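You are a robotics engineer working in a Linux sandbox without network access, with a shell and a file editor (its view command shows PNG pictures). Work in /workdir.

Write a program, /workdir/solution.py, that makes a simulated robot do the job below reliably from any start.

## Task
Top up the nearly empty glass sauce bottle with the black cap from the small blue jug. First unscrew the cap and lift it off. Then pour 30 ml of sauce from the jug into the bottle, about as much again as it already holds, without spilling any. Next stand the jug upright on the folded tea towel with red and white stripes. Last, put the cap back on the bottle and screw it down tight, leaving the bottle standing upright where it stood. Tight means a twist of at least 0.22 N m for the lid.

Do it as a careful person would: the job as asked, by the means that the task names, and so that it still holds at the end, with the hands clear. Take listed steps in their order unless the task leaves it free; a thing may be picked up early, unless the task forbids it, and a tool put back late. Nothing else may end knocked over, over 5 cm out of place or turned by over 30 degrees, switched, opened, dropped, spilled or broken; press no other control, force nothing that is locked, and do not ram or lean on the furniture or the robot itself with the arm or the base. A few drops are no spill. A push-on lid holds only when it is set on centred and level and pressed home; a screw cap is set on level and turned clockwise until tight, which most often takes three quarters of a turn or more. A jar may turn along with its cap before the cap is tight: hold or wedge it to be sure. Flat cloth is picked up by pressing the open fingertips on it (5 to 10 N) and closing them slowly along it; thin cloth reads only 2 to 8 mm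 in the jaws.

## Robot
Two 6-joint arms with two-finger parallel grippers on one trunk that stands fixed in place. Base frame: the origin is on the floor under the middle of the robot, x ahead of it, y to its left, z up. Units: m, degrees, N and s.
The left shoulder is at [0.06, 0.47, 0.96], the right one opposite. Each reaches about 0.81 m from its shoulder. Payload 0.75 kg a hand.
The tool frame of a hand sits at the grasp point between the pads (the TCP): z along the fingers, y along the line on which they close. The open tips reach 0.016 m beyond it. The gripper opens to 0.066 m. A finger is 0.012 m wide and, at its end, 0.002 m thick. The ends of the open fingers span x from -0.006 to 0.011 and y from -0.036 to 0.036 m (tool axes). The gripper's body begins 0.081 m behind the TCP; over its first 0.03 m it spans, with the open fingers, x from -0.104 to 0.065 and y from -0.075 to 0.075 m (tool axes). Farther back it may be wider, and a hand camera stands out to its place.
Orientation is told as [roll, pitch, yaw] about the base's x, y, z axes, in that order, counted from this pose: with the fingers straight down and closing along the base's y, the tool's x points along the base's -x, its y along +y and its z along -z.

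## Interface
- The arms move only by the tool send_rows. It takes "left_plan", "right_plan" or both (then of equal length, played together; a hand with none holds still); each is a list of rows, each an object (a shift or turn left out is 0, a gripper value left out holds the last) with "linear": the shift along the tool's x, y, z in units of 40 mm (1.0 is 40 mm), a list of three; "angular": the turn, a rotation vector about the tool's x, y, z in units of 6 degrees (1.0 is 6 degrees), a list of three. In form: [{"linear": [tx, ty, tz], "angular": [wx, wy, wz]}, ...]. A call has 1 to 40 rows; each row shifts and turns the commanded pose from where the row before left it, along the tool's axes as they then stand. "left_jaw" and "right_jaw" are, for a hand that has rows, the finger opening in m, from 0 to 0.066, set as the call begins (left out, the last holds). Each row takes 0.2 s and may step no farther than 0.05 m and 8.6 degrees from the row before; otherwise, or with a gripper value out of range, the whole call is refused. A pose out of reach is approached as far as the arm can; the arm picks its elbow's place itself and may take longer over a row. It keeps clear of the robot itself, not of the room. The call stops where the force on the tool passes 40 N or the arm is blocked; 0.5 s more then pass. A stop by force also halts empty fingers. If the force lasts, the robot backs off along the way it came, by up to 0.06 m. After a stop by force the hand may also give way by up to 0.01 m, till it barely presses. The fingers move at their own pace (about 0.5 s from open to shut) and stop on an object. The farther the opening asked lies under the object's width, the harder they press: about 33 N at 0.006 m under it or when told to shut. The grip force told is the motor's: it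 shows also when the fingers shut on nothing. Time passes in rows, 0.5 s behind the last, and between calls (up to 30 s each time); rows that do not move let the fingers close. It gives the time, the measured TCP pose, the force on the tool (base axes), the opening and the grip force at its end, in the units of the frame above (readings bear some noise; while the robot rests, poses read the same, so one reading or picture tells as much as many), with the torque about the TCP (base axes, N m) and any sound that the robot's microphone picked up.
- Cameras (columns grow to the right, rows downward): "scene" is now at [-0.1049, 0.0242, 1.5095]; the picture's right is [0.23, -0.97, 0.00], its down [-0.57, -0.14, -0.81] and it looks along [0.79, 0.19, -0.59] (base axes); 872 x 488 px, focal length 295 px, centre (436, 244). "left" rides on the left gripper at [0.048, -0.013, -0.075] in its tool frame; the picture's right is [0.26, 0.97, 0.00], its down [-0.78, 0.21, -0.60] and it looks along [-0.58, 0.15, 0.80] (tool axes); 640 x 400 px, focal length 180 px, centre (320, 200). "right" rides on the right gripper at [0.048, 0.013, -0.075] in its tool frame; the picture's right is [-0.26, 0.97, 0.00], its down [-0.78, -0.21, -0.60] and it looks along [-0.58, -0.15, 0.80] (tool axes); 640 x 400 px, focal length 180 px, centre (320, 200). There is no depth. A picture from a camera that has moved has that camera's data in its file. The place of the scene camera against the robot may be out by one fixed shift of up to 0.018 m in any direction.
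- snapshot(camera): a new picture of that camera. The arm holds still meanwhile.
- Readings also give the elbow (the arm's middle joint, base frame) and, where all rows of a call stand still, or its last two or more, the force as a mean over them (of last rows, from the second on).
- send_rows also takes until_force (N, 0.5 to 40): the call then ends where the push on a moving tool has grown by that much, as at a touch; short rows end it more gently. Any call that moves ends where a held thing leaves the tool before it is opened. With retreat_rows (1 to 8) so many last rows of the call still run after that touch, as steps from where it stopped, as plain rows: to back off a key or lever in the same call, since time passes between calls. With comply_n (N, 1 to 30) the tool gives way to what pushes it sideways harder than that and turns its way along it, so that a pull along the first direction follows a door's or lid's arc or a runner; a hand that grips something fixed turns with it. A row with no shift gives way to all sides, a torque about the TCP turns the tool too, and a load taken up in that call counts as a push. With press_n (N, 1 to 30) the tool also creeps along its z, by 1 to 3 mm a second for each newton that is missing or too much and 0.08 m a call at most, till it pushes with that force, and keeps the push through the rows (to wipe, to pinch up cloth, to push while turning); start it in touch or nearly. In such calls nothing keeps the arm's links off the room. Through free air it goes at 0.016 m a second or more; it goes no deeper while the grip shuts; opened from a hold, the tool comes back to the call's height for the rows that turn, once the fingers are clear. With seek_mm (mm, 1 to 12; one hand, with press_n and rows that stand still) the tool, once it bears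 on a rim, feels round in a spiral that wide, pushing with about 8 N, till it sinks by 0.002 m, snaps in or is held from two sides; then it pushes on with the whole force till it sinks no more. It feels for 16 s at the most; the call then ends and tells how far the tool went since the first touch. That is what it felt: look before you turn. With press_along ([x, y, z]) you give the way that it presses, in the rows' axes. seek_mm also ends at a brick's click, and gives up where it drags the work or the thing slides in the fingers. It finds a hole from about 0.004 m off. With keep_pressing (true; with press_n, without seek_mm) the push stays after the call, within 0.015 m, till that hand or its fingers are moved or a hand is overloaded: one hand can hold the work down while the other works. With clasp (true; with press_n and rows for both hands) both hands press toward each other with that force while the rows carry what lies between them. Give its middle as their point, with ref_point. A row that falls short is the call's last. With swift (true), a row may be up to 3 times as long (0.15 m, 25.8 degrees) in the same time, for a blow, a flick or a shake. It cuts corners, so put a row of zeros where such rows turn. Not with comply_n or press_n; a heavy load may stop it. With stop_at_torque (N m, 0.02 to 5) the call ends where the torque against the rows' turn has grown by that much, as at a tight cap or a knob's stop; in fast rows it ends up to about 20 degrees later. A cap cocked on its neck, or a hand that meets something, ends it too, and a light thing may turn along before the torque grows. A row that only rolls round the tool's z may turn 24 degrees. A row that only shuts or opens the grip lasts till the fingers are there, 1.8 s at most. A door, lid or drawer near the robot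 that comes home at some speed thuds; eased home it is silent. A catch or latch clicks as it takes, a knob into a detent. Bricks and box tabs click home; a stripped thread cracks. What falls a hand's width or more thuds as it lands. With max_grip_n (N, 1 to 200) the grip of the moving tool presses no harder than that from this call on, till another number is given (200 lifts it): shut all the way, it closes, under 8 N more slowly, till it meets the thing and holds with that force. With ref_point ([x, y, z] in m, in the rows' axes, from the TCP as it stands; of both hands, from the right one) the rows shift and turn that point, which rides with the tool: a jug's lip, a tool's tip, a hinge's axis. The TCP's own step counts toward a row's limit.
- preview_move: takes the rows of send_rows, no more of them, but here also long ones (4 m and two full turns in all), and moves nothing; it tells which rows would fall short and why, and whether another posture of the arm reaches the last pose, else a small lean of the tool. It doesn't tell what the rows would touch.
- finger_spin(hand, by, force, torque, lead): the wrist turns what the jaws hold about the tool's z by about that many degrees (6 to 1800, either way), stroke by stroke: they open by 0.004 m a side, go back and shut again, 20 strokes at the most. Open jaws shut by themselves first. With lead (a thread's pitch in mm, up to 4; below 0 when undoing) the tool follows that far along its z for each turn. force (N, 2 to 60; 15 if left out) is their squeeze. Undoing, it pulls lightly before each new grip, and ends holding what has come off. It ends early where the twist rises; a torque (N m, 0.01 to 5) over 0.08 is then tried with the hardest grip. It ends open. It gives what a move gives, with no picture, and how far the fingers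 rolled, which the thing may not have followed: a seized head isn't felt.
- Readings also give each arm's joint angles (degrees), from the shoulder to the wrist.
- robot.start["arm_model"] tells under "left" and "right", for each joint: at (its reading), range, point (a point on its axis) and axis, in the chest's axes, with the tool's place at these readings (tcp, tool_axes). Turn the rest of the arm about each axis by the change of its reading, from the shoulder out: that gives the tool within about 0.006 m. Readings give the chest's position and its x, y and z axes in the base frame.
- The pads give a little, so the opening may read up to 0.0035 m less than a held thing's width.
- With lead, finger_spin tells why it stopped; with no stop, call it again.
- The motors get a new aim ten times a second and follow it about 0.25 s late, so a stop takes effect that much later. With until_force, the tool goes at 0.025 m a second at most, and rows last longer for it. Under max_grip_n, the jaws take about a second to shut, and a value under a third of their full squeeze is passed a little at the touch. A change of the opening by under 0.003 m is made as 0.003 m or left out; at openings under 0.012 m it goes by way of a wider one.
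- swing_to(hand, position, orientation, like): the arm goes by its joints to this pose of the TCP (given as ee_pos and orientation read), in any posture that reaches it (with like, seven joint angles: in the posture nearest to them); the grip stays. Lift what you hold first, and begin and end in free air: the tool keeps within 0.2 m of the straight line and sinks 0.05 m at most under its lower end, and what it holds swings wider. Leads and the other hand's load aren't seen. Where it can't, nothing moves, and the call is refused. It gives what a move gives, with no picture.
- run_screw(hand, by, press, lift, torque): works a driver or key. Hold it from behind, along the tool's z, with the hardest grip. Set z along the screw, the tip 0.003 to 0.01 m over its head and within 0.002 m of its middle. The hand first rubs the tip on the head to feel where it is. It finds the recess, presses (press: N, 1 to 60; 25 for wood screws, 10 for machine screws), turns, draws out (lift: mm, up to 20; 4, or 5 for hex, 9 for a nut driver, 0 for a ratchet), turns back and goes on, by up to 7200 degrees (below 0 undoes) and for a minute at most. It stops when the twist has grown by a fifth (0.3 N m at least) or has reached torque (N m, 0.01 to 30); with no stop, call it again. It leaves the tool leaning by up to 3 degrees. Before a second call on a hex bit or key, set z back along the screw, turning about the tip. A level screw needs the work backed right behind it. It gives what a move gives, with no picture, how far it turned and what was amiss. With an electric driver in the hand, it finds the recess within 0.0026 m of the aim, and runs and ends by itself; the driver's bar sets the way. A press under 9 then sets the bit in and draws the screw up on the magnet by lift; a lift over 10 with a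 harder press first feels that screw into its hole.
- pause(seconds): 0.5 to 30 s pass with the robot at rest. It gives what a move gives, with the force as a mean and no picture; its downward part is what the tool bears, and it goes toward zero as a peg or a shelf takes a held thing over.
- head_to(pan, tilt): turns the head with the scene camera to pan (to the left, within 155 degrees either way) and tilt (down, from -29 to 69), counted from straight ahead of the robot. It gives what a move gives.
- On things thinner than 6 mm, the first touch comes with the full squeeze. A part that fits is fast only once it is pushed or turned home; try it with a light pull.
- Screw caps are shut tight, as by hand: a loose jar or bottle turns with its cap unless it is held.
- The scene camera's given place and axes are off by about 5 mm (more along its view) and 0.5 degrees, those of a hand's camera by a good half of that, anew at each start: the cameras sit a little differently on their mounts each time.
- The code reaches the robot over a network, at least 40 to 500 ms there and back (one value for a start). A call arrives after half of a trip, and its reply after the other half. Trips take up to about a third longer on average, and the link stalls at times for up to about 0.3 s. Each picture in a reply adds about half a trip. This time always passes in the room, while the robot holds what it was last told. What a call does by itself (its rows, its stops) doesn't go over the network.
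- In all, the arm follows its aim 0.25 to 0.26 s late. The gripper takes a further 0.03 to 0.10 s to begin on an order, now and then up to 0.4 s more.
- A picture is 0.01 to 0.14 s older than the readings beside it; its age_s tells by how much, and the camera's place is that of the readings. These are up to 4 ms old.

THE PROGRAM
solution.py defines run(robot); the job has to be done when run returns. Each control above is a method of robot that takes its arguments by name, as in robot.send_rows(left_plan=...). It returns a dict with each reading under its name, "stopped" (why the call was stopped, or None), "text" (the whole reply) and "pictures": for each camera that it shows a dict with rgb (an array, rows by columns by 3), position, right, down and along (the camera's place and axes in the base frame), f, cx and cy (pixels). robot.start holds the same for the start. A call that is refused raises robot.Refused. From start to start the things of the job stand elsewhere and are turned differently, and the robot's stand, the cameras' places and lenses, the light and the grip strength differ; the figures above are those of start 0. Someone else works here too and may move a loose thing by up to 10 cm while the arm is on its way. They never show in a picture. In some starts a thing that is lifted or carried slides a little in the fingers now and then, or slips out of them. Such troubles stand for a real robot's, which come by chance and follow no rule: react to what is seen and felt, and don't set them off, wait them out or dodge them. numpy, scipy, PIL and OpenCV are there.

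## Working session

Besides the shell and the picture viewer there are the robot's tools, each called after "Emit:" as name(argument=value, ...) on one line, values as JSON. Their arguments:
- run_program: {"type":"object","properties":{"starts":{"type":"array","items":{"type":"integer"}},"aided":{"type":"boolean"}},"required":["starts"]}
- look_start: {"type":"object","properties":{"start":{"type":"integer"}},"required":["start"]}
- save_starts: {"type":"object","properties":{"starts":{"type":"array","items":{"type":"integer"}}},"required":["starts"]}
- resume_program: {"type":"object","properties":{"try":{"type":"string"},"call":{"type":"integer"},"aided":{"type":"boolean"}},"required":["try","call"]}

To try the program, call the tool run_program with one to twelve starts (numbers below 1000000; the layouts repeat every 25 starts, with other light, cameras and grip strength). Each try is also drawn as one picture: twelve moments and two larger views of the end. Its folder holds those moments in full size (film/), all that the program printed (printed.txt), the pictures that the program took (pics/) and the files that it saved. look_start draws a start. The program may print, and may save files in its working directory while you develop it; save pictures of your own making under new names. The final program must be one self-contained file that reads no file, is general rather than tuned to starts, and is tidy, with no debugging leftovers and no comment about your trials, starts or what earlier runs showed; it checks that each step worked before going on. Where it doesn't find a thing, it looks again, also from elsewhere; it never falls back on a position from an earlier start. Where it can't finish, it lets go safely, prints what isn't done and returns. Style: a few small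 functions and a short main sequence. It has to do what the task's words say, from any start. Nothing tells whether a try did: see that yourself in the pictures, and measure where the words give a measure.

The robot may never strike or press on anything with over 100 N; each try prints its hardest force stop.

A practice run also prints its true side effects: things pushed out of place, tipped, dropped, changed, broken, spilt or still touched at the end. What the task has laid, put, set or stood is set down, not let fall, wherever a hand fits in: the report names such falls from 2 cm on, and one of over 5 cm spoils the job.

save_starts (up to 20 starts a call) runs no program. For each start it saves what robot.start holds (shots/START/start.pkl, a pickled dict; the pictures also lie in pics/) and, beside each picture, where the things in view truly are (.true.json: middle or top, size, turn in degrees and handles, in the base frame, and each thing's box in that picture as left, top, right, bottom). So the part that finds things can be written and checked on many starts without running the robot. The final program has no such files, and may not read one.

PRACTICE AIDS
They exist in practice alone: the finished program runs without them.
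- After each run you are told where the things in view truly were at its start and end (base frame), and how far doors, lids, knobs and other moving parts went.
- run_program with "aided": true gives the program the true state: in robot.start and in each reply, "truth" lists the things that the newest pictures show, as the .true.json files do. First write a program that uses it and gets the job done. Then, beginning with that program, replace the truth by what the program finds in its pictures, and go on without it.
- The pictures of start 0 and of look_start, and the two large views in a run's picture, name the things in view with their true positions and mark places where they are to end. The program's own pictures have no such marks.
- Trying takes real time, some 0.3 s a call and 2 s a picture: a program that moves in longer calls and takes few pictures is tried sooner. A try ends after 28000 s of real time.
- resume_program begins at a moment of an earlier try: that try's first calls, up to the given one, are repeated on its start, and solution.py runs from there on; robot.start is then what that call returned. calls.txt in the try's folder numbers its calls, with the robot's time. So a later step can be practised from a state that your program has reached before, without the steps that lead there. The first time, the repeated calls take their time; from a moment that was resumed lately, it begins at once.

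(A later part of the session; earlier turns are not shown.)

```bash
cd /workdir; ls; wc -l src/* dev/*.py; cat mk.sh; cat src/a_geom.py
```

```text
__pycache__
dev
mk.sh
pics
runs
shots
solution.py
src
start0
   118 src/a_geom.py
   123 src/b_vis.py
   172 src/c_fit.py
    93 src/d_scene.py
   121 src/e_hand.py
   183 src/f_plan.py
   195 src/g_job.py
    23 dev/S.py
    50 dev/arm0.py
    50 dev/bund.py
     4 dev/cache.py
     1 dev/cfg.py
    18 dev/cons.py
    11 dev/dbg.py
    22 dev/e1.py
    20 dev/e2.py
    21 dev/e3.py
    26 dev/e4.py
    28 dev/e5.py
    29 dev/e6.py
    14 dev/e7.py
    44 dev/f1.py
    48 dev/f2.py
    22 dev/f3.py
    27 dev/f4.py
    60 dev/f5.py
    22 dev/f6.py
    31 dev/f7.py
    30 dev/feas.py
    13 dev/fing.py
   107 dev/fing2.py
    18 dev/fitfr.py
    69 dev/fitjug.py
     4 dev/g1.py
    29 dev/g2.py
    13 dev/g3.py
    21 dev/g4.py
    30 dev/layouts.py
    93 dev/lib0.py
    74 dev/log.py
    29 dev/loop.py
    17 dev/many.py
    15 dev/many2.py
    12 dev/mont.py
    22 dev/obs.py
    10 dev/old.py
    18 dev/plot.py
    17 dev/q1.py
     7 dev/rect.py
     6 dev/refit.py
     4 dev/res.py
     8 dev/sh.py
     4 dev/sub.py
    30 dev/t1.py
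    17 dev/t2.py
    18 dev/t3.py
     8 dev/tmap.py
    18 dev/tplan.py
    14 dev/tplan2.py
     9 dev/tscene.py
    24 dev/var.py
    80 dev/vis0.py
     7 dev/vr.py
    23 dev/vz.py
    24 dev/w1.py
     9 dev/w2.py
    13 dev/zoom.py
  2540 total
#!/bin/bash
cd /workdir; cat src/a_geom.py > solution.py; for f in b_vis c_fit d_scene e_hand f_plan g_job; do printf '\n\n' >> solution.py; python3 -c "print(open('src/$f.py').read().strip())" >> solution.py; done
for f in "$@"; do cat dev/$f.py >> solution.py; done; python3 -m py_compile solution.py
"""Top up the sauce bottle from the blue jug.

The arms' readings are centimetres off, so every grasp is steered by fitting a model of the
thing to pictures from the hand that takes it. Poses are 4 x 4 matrices, in metres and degrees.
"""
from collections import namedtuple
from functools import cached_property
from itertools import cycle, product
from types import SimpleNamespace

import cv2
import numpy as np
from numpy.linalg import inv, norm
from scipy.ndimage import distance_transform_edt


class Trouble(Exception):
    """A step could not be done."""


# ---------------------------------------------------------------- geometry

def turn(x=0.0, y=0.0, z=0.0):
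    """The pose that turns by a rotation vector."""
    pose = np.eye(4)
    pose[:3, :3] = cv2.Rodrigues(np.radians([x, y, z], dtype=float))[0]
    return pose


def shift(x=0.0, y=0.0, z=0.0):
    pose = np.eye(4)
    pose[:3, 3] = x, y, z
    return pose


def put(pose, place):
    """The same orientation at another place."""
    return shift(*(place - pose[:3, 3])) @ pose


def apply(pose, points):
    return np.asarray(points) @ pose[:3, :3].T + pose[:3, 3]


def spin(pose):
    """The rotation vector of a pose."""
    return np.degrees(cv2.Rodrigues(pose[:3, :3].copy())[0][:, 0])


def nudge(pose, step, pivot):
    """Shift by step[:3] and turn by step[3:] about the pivot."""
    return shift(*(pivot + step[:3])) @ turn(*step[3:]) @ shift(*-pivot) @ pose


def bearing(vector):
    return np.degrees(np.arctan2(vector[1], vector[0]))


def wrap(angle):
    return (angle + 180) % 360 - 180


def lean(pose):
    return np.degrees(np.arccos(np.clip(pose[2, 2], -1, 1)))


def pointing(heading, dip, roll=0.0):
    """Fingers toward a heading, dipped below the level; without roll the camera is underneath."""
    return turn(z=heading) @ turn(y=dip + 90) @ turn(z=roll)


def glide(start, end, step=0.03, angle=6.0):
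    """Poses from one to the other, starting and stopping softly."""
    way, twist = (end - start)[:3, 3], spin(end @ inv(start))
    count = int(np.ceil(1.5 * max(norm(way) / step, norm(twist) / angle, 0.5)))
    shares = (1 - np.cos(np.linspace(0, np.pi, count + 1)[1:])) / 2
    return [nudge(start, np.r_[way, twist] * share, start[:3, 3]) for share in shares]


# ---------------------------------------------------------------- arm kinematics

UPPER_ARM, FOREARM, WRIST, CRANK = 0.3059, 0.3, 0.1997, 11.25
LOWEST = np.array([-170, -100, 28, -168, 10, -168])
HIGHEST = np.array([170, 66, 170, 168, 122, 168])


def shoulder(side):
    return np.array([0.06, 0.47 * side, 0.96])


def forward(side, joints):
    """The tool's pose; side is 1 for the left arm and -1 for the right."""
    a, b, c, d, e, f = joints
    return (shift(*shoulder(side)) @ turn(z=-side * a) @ turn(y=b + CRANK) @ shift(z=UPPER_ARM)
            @ turn(y=c - CRANK) @ shift(z=FOREARM) @ turn(z=-side * d) @ turn(y=e)
            @ turn(z=-side * f) @ shift(z=WRIST))


def inverse(side, pose):
    """The joint angles for a pose, with the wrist bent the way it is at rest."""
    reach = apply(pose, [0, 0, -WRIST]) - shoulder(side)
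    span = min(norm(reach), UPPER_ARM + FOREARM - 1e-4)
    angle = lambda a, b, c: np.degrees(np.arccos(np.clip((a * a + b * b - c * c) / (2 * a * b), -1, 1)))
    bend = 180 - angle(UPPER_ARM, FOREARM, span)
    lift = np.degrees(np.arccos(reach[2] / norm(reach))) - angle(UPPER_ARM, span, FOREARM)
    rest = turn(y=-lift - bend) @ turn(z=-bearing(reach)) @ pose
    return np.array([-side * bearing(reach), lift - CRANK, bend + CRANK,
                     -side * bearing(rest[:2, 2]), lean(rest), -side * bearing(rest[2, :2] * [-1, 1])])


def trace(side, poses):
    return np.array([inverse(side, pose) for pose in poses])


def leeway(path, elbow=0):
    """The fewest degrees by which a run of joint angles stays within the joints' ranges, the elbow bent."""
    path = np.unwrap(path, axis=0, period=360)
    return min((path - LOWEST).min(), (HIGHEST - path).min(), path[:, 2].min() - elbow)
```

```bash
cd /workdir; cat src/b_vis.py src/c_fit.py
```

```text
# ---------------------------------------------------------------- shapes, in millimetres

AROUND = np.arange(-180, 180, 7.5)


def circle(z, radius, angles=AROUND):
    angles = np.radians(angles)
    return np.stack([radius * np.cos(angles), radius * np.sin(angles), z + 0 * angles], 1) / 1000


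def loft(sections):
    """Convex pieces that join each section to the next."""
    return [np.vstack(pair) for pair in zip(sections, sections[1:])]


def box(x, y, z):
    return np.array(list(product(x, y, z))) / 1000


def handle_line(shares):
    """Points and directions along the jug's handle, from its upper root to its lower."""
    t = np.asarray(shares)[:, None]
    a, b, c, d = np.array([[-26, 0, 81.4], [-74.8, 0, 105.6], [-93.2, 0, 43.6], [-34, 0, 25]]) / 1000
    along = (1 - t) ** 2 * (b - a) + 2 * t * (1 - t) * (c - b) + t * t * (d - c)
    return ((1 - t) ** 3 * a + 3 * t * (1 - t) ** 2 * b + 3 * t * t * (1 - t) * c + t ** 3 * d,
            along / norm(along, axis=1)[:, None])


def jug_shape():
    """The jug stands on the origin with its spout toward x."""
    spout = np.exp(-(AROUND / 18.4) ** 2)
    body = [circle(z + bulge * spout / 10, radius + bulge * spout) for z, radius, bulge in (
        (0, 26.4, 0), (16, 32.5, 0), (36.6, 37.3, 0), (59.4, 33.4, 0), (77.3, 28.8, 0),
        (91.5, 29.8, 6.7), (100, 30.4, 8.2))]
    oval = circle(0, 1, AROUND[::4])
    handle = [point + 3.8 * oval[:, :1] * np.cross(along, [0, 1, 0]) + 6.8 * oval * [0, 1, 0]
              for point, along in zip(*handle_line(np.linspace(0, 1, 15)))]
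    return loft(body), loft(handle)


def finger_shape(opening):
    """Convex pieces of both fingers in the tool frame."""
    pieces = loft([box((-2, 8), (-0.6, 1.5), [16]), box((-6, 11), (1, 8), [0]),
                   box((-17.5, 17.5), (4.5, 22), [-32])])
    pieces.append(box((-26, 27), (5, 28), (-33, -72)))
    return [(piece + [0, opening / 2, 0]) * [1, side, 1] for piece in pieces for side in (1, -1)]


JUG_BODY, JUG_HANDLE = jug_shape()
FINGER_EDGES = np.array([
    [8, 32.4, 15.5, -1, 32.6, 13], [-1.5, 32.7, 11.1, -24.2, 38.9, -51.5],
    [8.2, 34.1, 16.7, 18, 54.1, -30.6], [2.6, 34.5, -2.4, -15.7, 39.5, -53.5],
    [2.3, 34.3, -0.8, 9.7, 38, -38.4], [-15, 39.5, -56.3, 6.6, 39.8, -56.3],
    [-18.1, 40.3, -56.9, -17.6, 40.1, -63.4], [19.2, 41, -55.4, 19.2, 40.9, -65.5],
    [10.2, 34, 7, 17.6, 38.4, -32.5], [24.3, 46.3, -43.1, 25.5, 56, -43.8]]) / 1000


# ---------------------------------------------------------------- pictures

def ramp(value, low, high):
    return np.clip((value - low) / (high - low), 0, 1)


def sample(image, pixels):
    pixels = (pixels - 0.5).astype(np.float32)
    return cv2.remap(image, pixels[..., 0], pixels[..., 1], cv2.INTER_LINEAR)


class View:
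    """A picture and the camera that took it."""

    def __init__(self, picture):
        self.rgb = np.asarray(picture['rgb'], np.float32)
        self.focal, self.centre = picture['f'], np.array([picture['cx'], picture['cy']])
        self.pose = np.eye(4)
        self.pose[:3] = np.array([picture[key] for key in ('right', 'down', 'along', 'position')]).T
        self.clear = np.pad(np.ones(np.subtract(self.rgb.shape[:2], 6), np.float32), 3)

    def project(self, points):
        seen = (points - self.pose[:3, 3]) @ self.pose[:3, :3]
        return self.centre + self.focal * seen[..., :2] / np.maximum(seen[..., 2:], 0.005)

    def ray(self, pixel):
        way = self.pose[:3, :3] @ np.r_[(pixel - self.centre) / self.focal, 1]
        return way / norm(way)

    def silhouette(self, pieces, pose, zoom=1):
        mask = np.zeros(np.multiply(self.rgb.shape[:2], zoom), np.uint8)
        for piece in pieces:
            corners = (self.project(apply(pose, piece)) * zoom - 0.5) * 16
            cv2.fillConvexPoly(mask, cv2.convexHull(corners.round().astype(np.int32)), 1, shift=4)
        return mask

    def hide(self, pieces, pose):
        """Leave out what lies behind these pieces."""
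        self.clear *= 1 - cv2.dilate(self.silhouette(pieces, pose), np.ones((5, 5)))

    @cached_property
    def tone(self):
        return np.sqrt(self.rgb + 4)

    @cached_property
    def colours(self):
        red, green, blue = cv2.split(cv2.GaussianBlur(self.rgb, (0, 0), 0.7))
        warmth = (red - blue) / (red + blue + 12)
        plain = ramp(np.abs(warmth - 0.1), 0.32, 0.2) * ramp(np.abs(red - green) / (red + green + 20), 0.18, 0.1)
        standout = np.log((green + 8) / np.exp(cv2.GaussianBlur(np.log(green + 8), (0, 0), 3)))
        return {'blue': ramp((blue - (red + green) / 2) / (blue + 20), 0.1, 0.25),
                'amber': ramp(warmth, 0.25, 0.5),
                'black': plain * ramp(green, 130, 60),
                'dark': ramp(standout, 0.1, -0.2),
                'pale': ramp(standout, -0.1, 0.2) * (0.5 + plain / 2)}

    @cached_property
    def slopes(self):
        """For eight directions, how clearly an edge lies across each."""
        smooth = cv2.GaussianBlur(self.tone, (0, 0), 1.0)
        dx, dy = cv2.Sobel(smooth, -1, 1, 0) / 8, cv2.Sobel(smooth, -1, 0, 1) / 8
        xx, xy, yy = (cv2.GaussianBlur(part.sum(2), (0, 0), 1.2) for part in (dx * dx, dx * dy, dy * dy))
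        return [((xx - yy) * np.cos(a) + 2 * xy * np.sin(a)) / (xx + yy + 0.08) * self.clear
                for a in np.arange(8, dtype=np.float32) * np.float32(np.pi / 4)]


# ---------------------------------------------------------------- fitting shapes to pictures

Part = namedtuple('Part', 'pieces colour weight hides', defaults=[False])


def bottle_shape(level=24, up=(0, 0, 1), capped=True):
    """The bottle's parts, the foremost first; it stands on the origin with its label toward x."""
    band = lambda angles, *rims: loft(np.stack([circle(z, radius, angles) for z, radius in rims], 1))
    ring = band(np.arange(-180, 181, 20), (150.5, 14.5), (150.5, 12), (152.1, 14.5), (152.1, 12))
    arc, surface = np.linspace(-76.5, 76.5, 9), circle(level, 22)
    surface[:, 2] -= surface[:, :2] @ up[:2] / up[2]
    glass = ((0.9, 24), (84, 24), (109.7, 19.5), (133.8, 11.9), (168, 12))
    return [Part([circle(171, 14.4)], None, 0.7, True)] * capped + [
        Part(ring + CAP * capped, 'black', 1, True),
        Part(band(arc, (37.5, 24.1), (90.6, 24.1)), 'pale', 0.8, True),
        Part(band(arc, (31.8, 24.1), (37.5, 24.1)) + band(arc, (90.6, 23.7), (103.4, 21.4)), 'dark', 0.7, True),
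        Part(loft([circle(4.1, 22), surface]), 'amber', 0.8),
        Part(loft([circle(*rim) for rim in glass]), None, 0.3)]


CAP = loft([circle(155.8, 14.6), circle(171, 14.5)])
JUG = [Part(JUG_BODY + JUG_HANDLE, 'blue', 1), Part([JUG_BODY[-1][len(AROUND):]], None, 0.4), Part(JUG_HANDLE[2:-2], None, 0.3)]
BOTTLE = bottle_shape()


def middle_of(shape, pose):
    return apply(pose, np.mean([part.pieces[len(part.pieces) // 2].mean(0) for part in shape], 0) * [0, 0, 1])


def outlines(view, shape, pose, gap):
    """For each part, the points that lie on its visible outline and the outward directions there."""
    cover = view.silhouette([], pose, 2)
    for part in shape:
        points, normals = [], []
        for piece in part.pieces:
            pixels = view.project(apply(pose, piece))
            hull = cv2.convexHull(pixels.astype(np.float32), returnPoints=False)[:, 0]
            following = np.r_[hull[1:], hull[0]]
            sides = pixels[following] - pixels[hull]
            lengths = norm(sides, axis=1) + 1e-9
            ends = np.cumsum(lengths)
            at = np.arange(min(gap, ends[-1]) / 2, min(ends[-1], 2000), gap)
            k = np.searchsorted(ends, at)
            back = ((ends[k] - at) / lengths[k])[:, None]
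            points.append(piece[hull[k]] * back + piece[following[k]] * (1 - back))
            normals.append(sides[k, ::-1] * [1, -1] / lengths[k, None])
        points, normals = apply(pose, np.vstack(points)), np.vstack(normals)
        pixels, own = 2 * view.project(points)[None], view.silhouette(part.pieces, pose, 2)
        keep = (sample(own, pixels + 1.6 * normals) + sample(cover, pixels - 2 * normals))[0] == 0
        if part.hides:
            cover |= own
        yield part, points[keep], normals[keep]


def sweep(view, shape, guesses, reach):
    """Slide each guess over the picture; give them at their best places, the best first."""
    names, half = list(view.colours), reach // 2
    layers = view.slopes + [view.colours[name] * view.clear for name in names]
    layers = np.array([cv2.resize(layer, None, fx=0.5, fy=0.5, interpolation=cv2.INTER_AREA) for layer in layers])
    layers = np.pad(layers, [(0, 0), (half, half), (half, half)])
    windows = np.lib.stride_tricks.sliding_window_view(layers, (2 * half + 1,) * 2, (1, 2))
    found = []
    for pose in guesses:
        score = np.zeros(windows.shape[-2:])
        for part, points, normals in outlines(view, shape, pose, 3):
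            pixels = view.project(points)
            terms = [(np.round(np.arctan2(*normals.T[::-1]) * 8 / np.pi).astype(int) % 8, 0, 1.0)]
            if part.colour:
                terms += [(8 + names.index(part.colour), -2, 0.6), (8 + names.index(part.colour), 2.5, -0.3)]
            for layer, out, weight in terms:
                x, y = np.clip((pixels + out * normals) // 2, 0, np.subtract(windows.shape[2:0:-1], 1)).astype(int).T
                score += weight * part.weight * windows[layer, y, x].sum(0) / (len(points) + 10)
        slide = 2 * (np.array(np.unravel_index(score.argmax(), score.shape))[::-1] - half)
        middle, eye = middle_of(shape, pose), view.pose[:3, 3]
        place = eye + view.ray(view.project(middle) + slide) * norm(middle - eye)
        found.append((score.max(), shift(*(place - middle)) @ pose))
    return [pose for _, pose in sorted(found, key=lambda entry: -entry[0])]


def nearest_edges(view, pixels, normals, reach, colour=None):
    """How far along each normal an edge lies, and how clear it is."""
    steps = np.arange(-reach - 2, reach + 2.1, 0.5)
    line = pixels[:, None] + steps[:, None] * normals[:, None]
    tone = sum(sample(view.tone, line + side * normals[:, None, ::-1] * [1, -1]) for side in (-1, 0, 1)) / 3
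    slope = norm(tone[:, 5:-3] + tone[:, 6:-2] - tone[:, 3:-5] - tone[:, 2:-6], axis=2)
    peak = (slope >= np.roll(slope, 1, 1)) & (slope >= np.roll(slope, -1, 1))
    clarity = slope / (slope + 2) * peak * sample(view.clear, line[:, 4:-4])
    if colour:
        inside = sample(view.colours[colour], line)
        clarity *= 0.1 + 0.4 * inside[:, :-8] + 0.5 * np.clip(inside[:, :-8] - inside[:, 8:], 0, 1)
    best = 1 + (clarity * np.exp(-0.5 * (steps[4:-4] / reach) ** 2))[:, 1:-1].argmax(1)
    rows = np.arange(len(best))
    before, top, after = (slope[rows, best + k] for k in (-1, 0, 1))
    fine = np.clip((before - after) / np.minimum(2 * (before - 2 * top + after), -1e-6), -0.5, 0.5)
    return steps[4 + best] + fine / 2, clarity[rows, best]


def settle(rates, gaps, weights, drift, spread, reach):
    """The step of a pose that best closes the gaps to the edges."""
    step, hold = np.zeros(6), 10 / np.square(spread)
    for _ in range(6):
        trust = weights / (1 + (4 * (gaps - rates @ step) / reach) ** 2) / reach ** 2 * 2
        step = np.linalg.solve(rates.T @ (trust[:, None] * rates) + np.diag(hold),
                               rates.T @ (trust * gaps) - hold * drift)
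    return step


def edge_rates(view, points, normals, pivot):
    """How fast points cross their edges for each way of nudging them."""
    pixels = view.project(points)
    ways = [1e-4 * axis for axis in np.eye(3)] + [np.cross(axis, points - pivot) * np.radians(1e-4) for axis in np.eye(3)]
    return np.stack([((view.project(points + way) - pixels) * normals).sum(1) * 1e4 for way in ways], 1)


def fit(view, shape, pose, prior, spread, reaches=(4, 3, 2, 2)):
    """Pull a shape onto the picture's edges; also gives how much of its outlines was met, 0.15 by chance."""
    for reach in reaches:
        pivot, seen = middle_of(shape, pose), []
        for part, points, normals in outlines(view, shape, pose, 1.5):
            if len(points):
                pixels = view.project(points)
                seen.append((edge_rates(view, points, normals, pivot), *nearest_edges(view, pixels, normals, reach, part.colour),
                             part.weight, sample(view.clear, pixels[None]).sum()))
        if not seen:
            return pose, 0.0
        rates, gaps, clarities, weights, _ = zip(*seen)
        drift = np.r_[pivot - middle_of(shape, prior), spin(pose @ inv(prior))]
        step = settle(np.vstack(rates), np.hstack(gaps), np.hstack([*map(np.multiply, clarities, weights)]), drift, spread, reach)
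        pose = nudge(pose, step, pivot)
    met = [(clarity @ np.exp(-(gap - rate @ step) ** 2) + 2.4) / (shown + 20) for rate, gap, clarity, _, shown in seen]
    fit.met=np.round(met,2)
    return pose, np.exp(np.average(np.log(np.add(met, 0.03)), weights=weights))


def locate(view, shape, prior, loose, tilt, twist):
    """Find a shape that lies within about so many metres and degrees of the prior."""
    spread, rng, found = [loose] * 3 + [tilt, tilt, max(tilt, twist)], np.random.default_rng(0), [(prior, 0)]
    for scale in (1, 0.4, 0.25)[:2 + (loose > 0.015)]:
        guesses, count = [], int(12 + scale * min(4000 * loose + 10 * tilt + twist, 280))
        for (a, b, c, d), (pose, _) in zip(rng.uniform(-scale, scale, (count, 4)), cycle(found[:3])):
            middle = middle_of(shape, pose)
            sight = middle - view.pose[:3, 3]
            guesses.append(nudge(pose @ turn(z=twist * a), np.r_[sight / norm(sight) * loose * b, tilt * c, tilt * d, 0], middle))
        guesses = sweep(view, shape, guesses, int(np.clip(1.3 * scale * loose * view.focal / norm(sight), 6, 90)))
        found += [fit(view, shape, guess, prior, spread) for guess in guesses[:3 + count // 25]]
        found.sort(key=lambda entry: -entry[1])
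    return found[0]


def find_eye(view, tool, opening):
    """Where a hand's camera truly sits, from where its own fingers appear."""
    counts = np.maximum(5, norm(FINGER_EDGES[:, 3:] - FINGER_EDGES[:, :3], axis=1) / 0.0025).astype(int)
    ends = np.repeat(FINGER_EDGES + np.tile([0, (opening - 0.066) / 2, 0], 2), counts, 0)
    shares = np.hstack([(np.arange(count) + 0.5) / count for count in counts])[:, None]
    points, ahead = (np.vstack([line, line * [1, -1, 1]]) for line in (
        ends[:, :3] + (shares + extra) * (ends[:, 3:] - ends[:, :3]) for extra in (0, 0.01)))
    along = view.project(apply(tool, ahead)) - view.project(apply(tool, points))
    normals = along[:, ::-1] * [1, -1] / norm(along, axis=1)[:, None]
    offsets = np.array(list(product(np.arange(-0.01, 0.0101, 0.001), repeat=3)))
    pixels = view.project(apply(tool, points) + offsets[:, None])
    layers = np.round(np.arctan2(*normals.T[::-1]) * 8 / np.pi).astype(int) % 8
    score = sum(sample(view.slopes[k], pixels[:, layers == k]).sum(1) for k in set(layers))
    moved, eye = shift(*offsets[score.argmax()]), view.pose[:3, 3]
    for reach in (5, 3, 2, 2):
        seen = apply(moved @ tool, points)
        gaps, clarity = nearest_edges(view, view.project(seen), normals, reach)
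        drift = np.r_[apply(moved, eye) - eye, spin(moved)]
        step = settle(edge_rates(view, seen, normals, eye), gaps, clarity, drift, [0.02] * 3 + [1.0] * 3, reach)
        moved = nudge(moved, step, eye)
    return inv(moved) @ view.pose
```

```bash
cd /workdir; cat src/d_scene.py src/e_hand.py
```

```text
# ---------------------------------------------------------------- the counter

COUNTER, CELL = 0.915, 0.005
GRID = np.stack(np.mgrid[0.2:0.9:CELL, -0.6:0.7:CELL, COUNTER:1], -1)[:, :, 0]


def search(view, shape, near=None, step=0.09):
    """Where a shape stands on the counter, anywhere or near a place, and how well it fits there."""
    def best(poses):
        return max((fit(view, shape, pose, pose, [0.06, 0.06, 3e-4, 0.15, 0.15, 90], (4, 3, 3, 2, 2)) for pose in poses),
                   key=lambda found: found[1])

    places = product(np.arange(0.3, 0.8, step), np.arange(-0.4, 0.5, step), [COUNTER]) if near is None else [near]
    guesses = [shift(*place) @ turn(z=yaw) for place, yaw in product(places, range(0, 360, 45 if near is None else 15))]
    picks = []
    for pose in sweep(view, shape, guesses, int(step * view.focal)):
        sight = middle_of(shape, pose) - view.pose[:3, 3]
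        pose = shift(*sight * (guesses[0] - pose)[2, 3] / sight[2]) @ pose
        if sum(norm((pose - other)[:3, 3]) < 0.04 for other in picks) < 2:
            picks.append(pose)
    pose = best(picks[:24])[0]
    return best(pose @ turn(z=yaw) for yaw in range(0, 360, 15))


def disc(radius):
    return cv2.getStructuringElement(cv2.MORPH_ELLIPSE, (2 * int(radius) + 1,) * 2)


def patches(mask):
    """For each pixel of a mask, the area of the patch that it belongs to."""
    _, labels, stats, _ = cv2.connectedComponentsWithStats(mask.astype(np.uint8), connectivity=4)
    return stats[labels, cv2.CC_STAT_AREA] * mask


def largest_patch(mask):
    areas = patches(mask)
    return areas >= max(areas.max(), 1)


def hull(mask):
    filled = np.zeros(mask.shape, np.uint8)
    if mask.any():
        cv2.fillConvexPoly(filled, cv2.convexHull(np.argwhere(mask.T).astype(np.int32)), 1)
    return filled > 0


def find_towel(view):
    """The cells that the striped towel covers."""
    red, green, blue = cv2.split(sample(view.rgb, view.project(GRID + [0, 0, 0.008])))
    stripes = ((red > 2 * green) & (green - blue < 0.2 * (red - green)) & (red > 50)).astype(np.uint8)
    cloth = cv2.morphologyEx(cv2.morphologyEx(stripes, cv2.MORPH_CLOSE, disc(3)), cv2.MORPH_OPEN, disc(4))
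    return cv2.dilate(hull(largest_patch(cloth)).astype(np.uint8), disc(1)) > 0


def bare_pixels(view):
    """Where the picture is smooth and colourless, as the counter is."""
    smooth = cv2.medianBlur(view.rgb, 5)
    rough = cv2.morphologyEx(np.sqrt(smooth + 4), cv2.MORPH_GRADIENT, disc(1)).max(2) > 1.5
    red, green, blue = cv2.split(smooth)
    coloured = (red > 1.25 * green + 8) | (blue > 1.35 * red + 12) | (np.ptp(smooth, axis=2) > 0.33 * smooth.max(2) + 12)
    busy = cv2.morphologyEx((rough | coloured).astype(np.uint8), cv2.MORPH_CLOSE, disc(2))
    return (patches(busy == 0) > (0.11 * view.focal) ** 2).astype(np.uint8)


class Survey:
    """The room on and over the counter: a thing can only stand as tall as hides no bare counter."""

    def __init__(self, view, jug=None):
        """With the jug's pose, the jug counts as gone."""
        self.towel, bare = find_towel(view), bare_pixels(view)
        if self.towel.any():
            bare |= cv2.dilate(view.silhouette([GRID[self.towel]], shift(z=0.008)), disc(5))
        if jug is not None:
            bare |= cv2.dilate(view.silhouette(JUG_BODY + JUG_HANDLE, jug), disc(5))
        hidden = np.logical_and.accumulate([sample(bare, view.project(GRID + [0, 0, z])) == 0 for z in np.arange(0, 0.25, 0.01)])
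        floor = largest_patch(~hidden[0])
        hidden &= np.logical_or.accumulate(np.logical_or.accumulate(distance_transform_edt(hull(floor)) > 5, 0), 1)
        hidden[:2] |= self.towel
        self.air = distance_transform_edt(~hidden, (0.01, CELL, CELL))
        self.ground = distance_transform_edt(floor & ~self.towel, CELL)

    def cells(self, points):
        return tuple(np.clip((points - GRID[0, 0])[..., :2] / CELL + 0.5, 0, np.subtract(GRID.shape[:2], 1)).astype(int).T)

    def room(self, place):
        """How far the counter is bare around a place."""
        return self.ground[self.cells(place)]

    def gap(self, points):
        """How near the points come to anything that stands on the counter."""
        levels = np.clip((points[:, 2] - COUNTER) / 0.01, 0, None)
        layers = np.minimum(levels.astype(int), len(self.air) - 1)
        return np.hypot(self.air[(layers, *self.cells(points))], 0.01 * (levels - layers)).min()
# ---------------------------------------------------------------- hands

PLAY = np.array([0.16, 0.9, 0.4, 0.08, 0.15, 0.1])
SAG = np.array([0, 0.95, 0.4, 0, 0.2, 0])
OPEN, ALOFT = 0.066, 1.16


def rows_between(start, end):
    count = int(max(norm((end - start)[:3, 3]) / 0.048, norm(spin(inv(start) @ end)) / 8.4)) + 1
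    way, twist = (end - start)[:3, 3] / count, spin(inv(start) @ end) / count
    return [{'linear': (way @ (start @ turn(*twist * k))[:3, :3] / 0.04).tolist(), 'angular': (twist / 6).tolist()}
            for k in range(count)]


class Hand:
    """An arm with sticky joints: its aim leads by their play while it moves, and rests in the middle of it."""

    def __init__(self, robot, name, readings):
        self.robot, self.name, self.readings = robot, name, readings
        self.side = 1 if name == 'left' else -1
        self.aim, self.bias = self.pose, -SAG
        picture = robot.start['pictures'][name]
        self.eye = inv(self.pose) @ find_eye(View(picture), self.pose, self.opening)
        self.home, self.held = self.pose, None

    @property
    def pose(self):
        roll, pitch, yaw = self.readings[self.name + '_orientation']
        return shift(*self.readings[self.name + '_ee_pos']) @ turn(z=yaw) @ turn(y=pitch) @ turn(x=roll) @ turn(y=180)

    @property
    def joints(self):
        return inverse(self.side, self.pose)

    @property
    def opening(self):
        return self.readings[self.name + '_grip_width']

    @property
    def load(self):
        """The pose of what the hand holds."""
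        return self.pose @ self.held

    def send(self, rows, jaw=None, **options):
        """Play rows; gives why they were stopped, if they were."""
        if jaw is not None:
            options[self.name + '_jaw'] = jaw
        for first in range(0, len(rows), 40):
            self.readings.update(self.robot.send_rows(**{self.name + '_plan': rows[first:first + 40]}, **options))
            if self.readings['stopped']:
                self.aim = self.pose
                return self.readings['stopped']

    def follow(self, path, jaw=None, rest=True):
        """Go along a run of joint angles."""
        aims, way, last = [self.aim], np.zeros(6), self.joints
        for joints in path:
            moving = np.abs(joints - last) > 0.04
            way, last = np.where(moving, np.sign(joints - last), way), np.where(moving, joints, last)
            aims.append(forward(self.side, joints + self.bias + PLAY * way))
        if rest:
            aims += [aims[-1]] * 3 + [forward(self.side, path[-1] + self.bias)]
        self.aim = aims[-1]
        stopped = self.send([row for pair in zip(aims, aims[1:]) for row in rows_between(*pair)], jaw)
        if stopped:
            raise Trouble(f'the {self.name} hand was stopped: {stopped}')

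    def move(self, pose, within=0.004, step=0.03, angle=6.0, jaw=None):
        """Go straight to a pose, and correct what the friction leaves."""
        path = trace(self.side, [self.pose] + glide(self.pose, pose, step, angle))
        if leeway(path) < -8:
            raise Trouble(f'the {self.name} arm cannot go that way')
        self.follow(path[1:], jaw)
        for _ in range(3):
            if norm((pose - self.pose)[:3, 3]) < within:
                break
            self.bias = np.clip(self.bias + path[-1] - self.joints, -SAG - 1.5, -SAG + 1.5)
            self.follow(path[-1:])

    def swing(self, pose, jaw=None):
        """Go to a pose, or as near as the joints allow, by turning them evenly."""
        start, end = self.joints, np.clip(inverse(self.side, pose), LOWEST - 4, HIGHEST + 4)
        shares = (1 - np.cos(np.linspace(0, np.pi, int(np.abs(end - start).max() / 4) + 4)[1:])) / 2
        self.bias = -SAG
        self.follow(start + shares[:, None] * (end - start), jaw)

    def travel(self, pose, jaw=None):
        """Go to a pose by way of the free air over the counter."""
        for stop in (self.pose, pose):
            if stop[2, 3] < ALOFT - 0.02:
                self.swing(shift(z=ALOFT - stop[2, 3]) @ stop)
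        self.swing(pose, jaw)

    def carry(self, pose, **how):
        self.move(pose @ inv(self.held), **how)

    def roll(self, angle, step=10, **options):
        count = int(np.ceil(abs(angle) / step))
        self.aim = self.aim @ turn(z=angle)
        return self.send([{'angular': [0, 0, angle / count / 6]}] * count, **options)

    def grip(self, opening):
        self.send([{}] * 4, opening)
        return self.opening

    def look(self):
        view = View(self.robot.snapshot(camera=self.name)['pictures'][self.name])
        view.pose = self.pose @ self.eye
        view.hide(finger_shape(self.opening), self.pose)
        view.clear[362:] = 0
        return view

    def find(self, shape, guess, loose, tilt, twist=15):
        pose, quality = locate(self.look(), shape, guess, loose, tilt, twist)
        if quality < 0.2:
            raise Trouble(f'the {self.name} hand does not see its thing where it should be')
        return pose

    def check(self, shape, loose=0.006, tilt=6, twist=10):
        """See how the thing sits in the fingers now."""
        self.held = inv(self.pose) @ self.find(shape, self.load, loose, tilt, twist)
```

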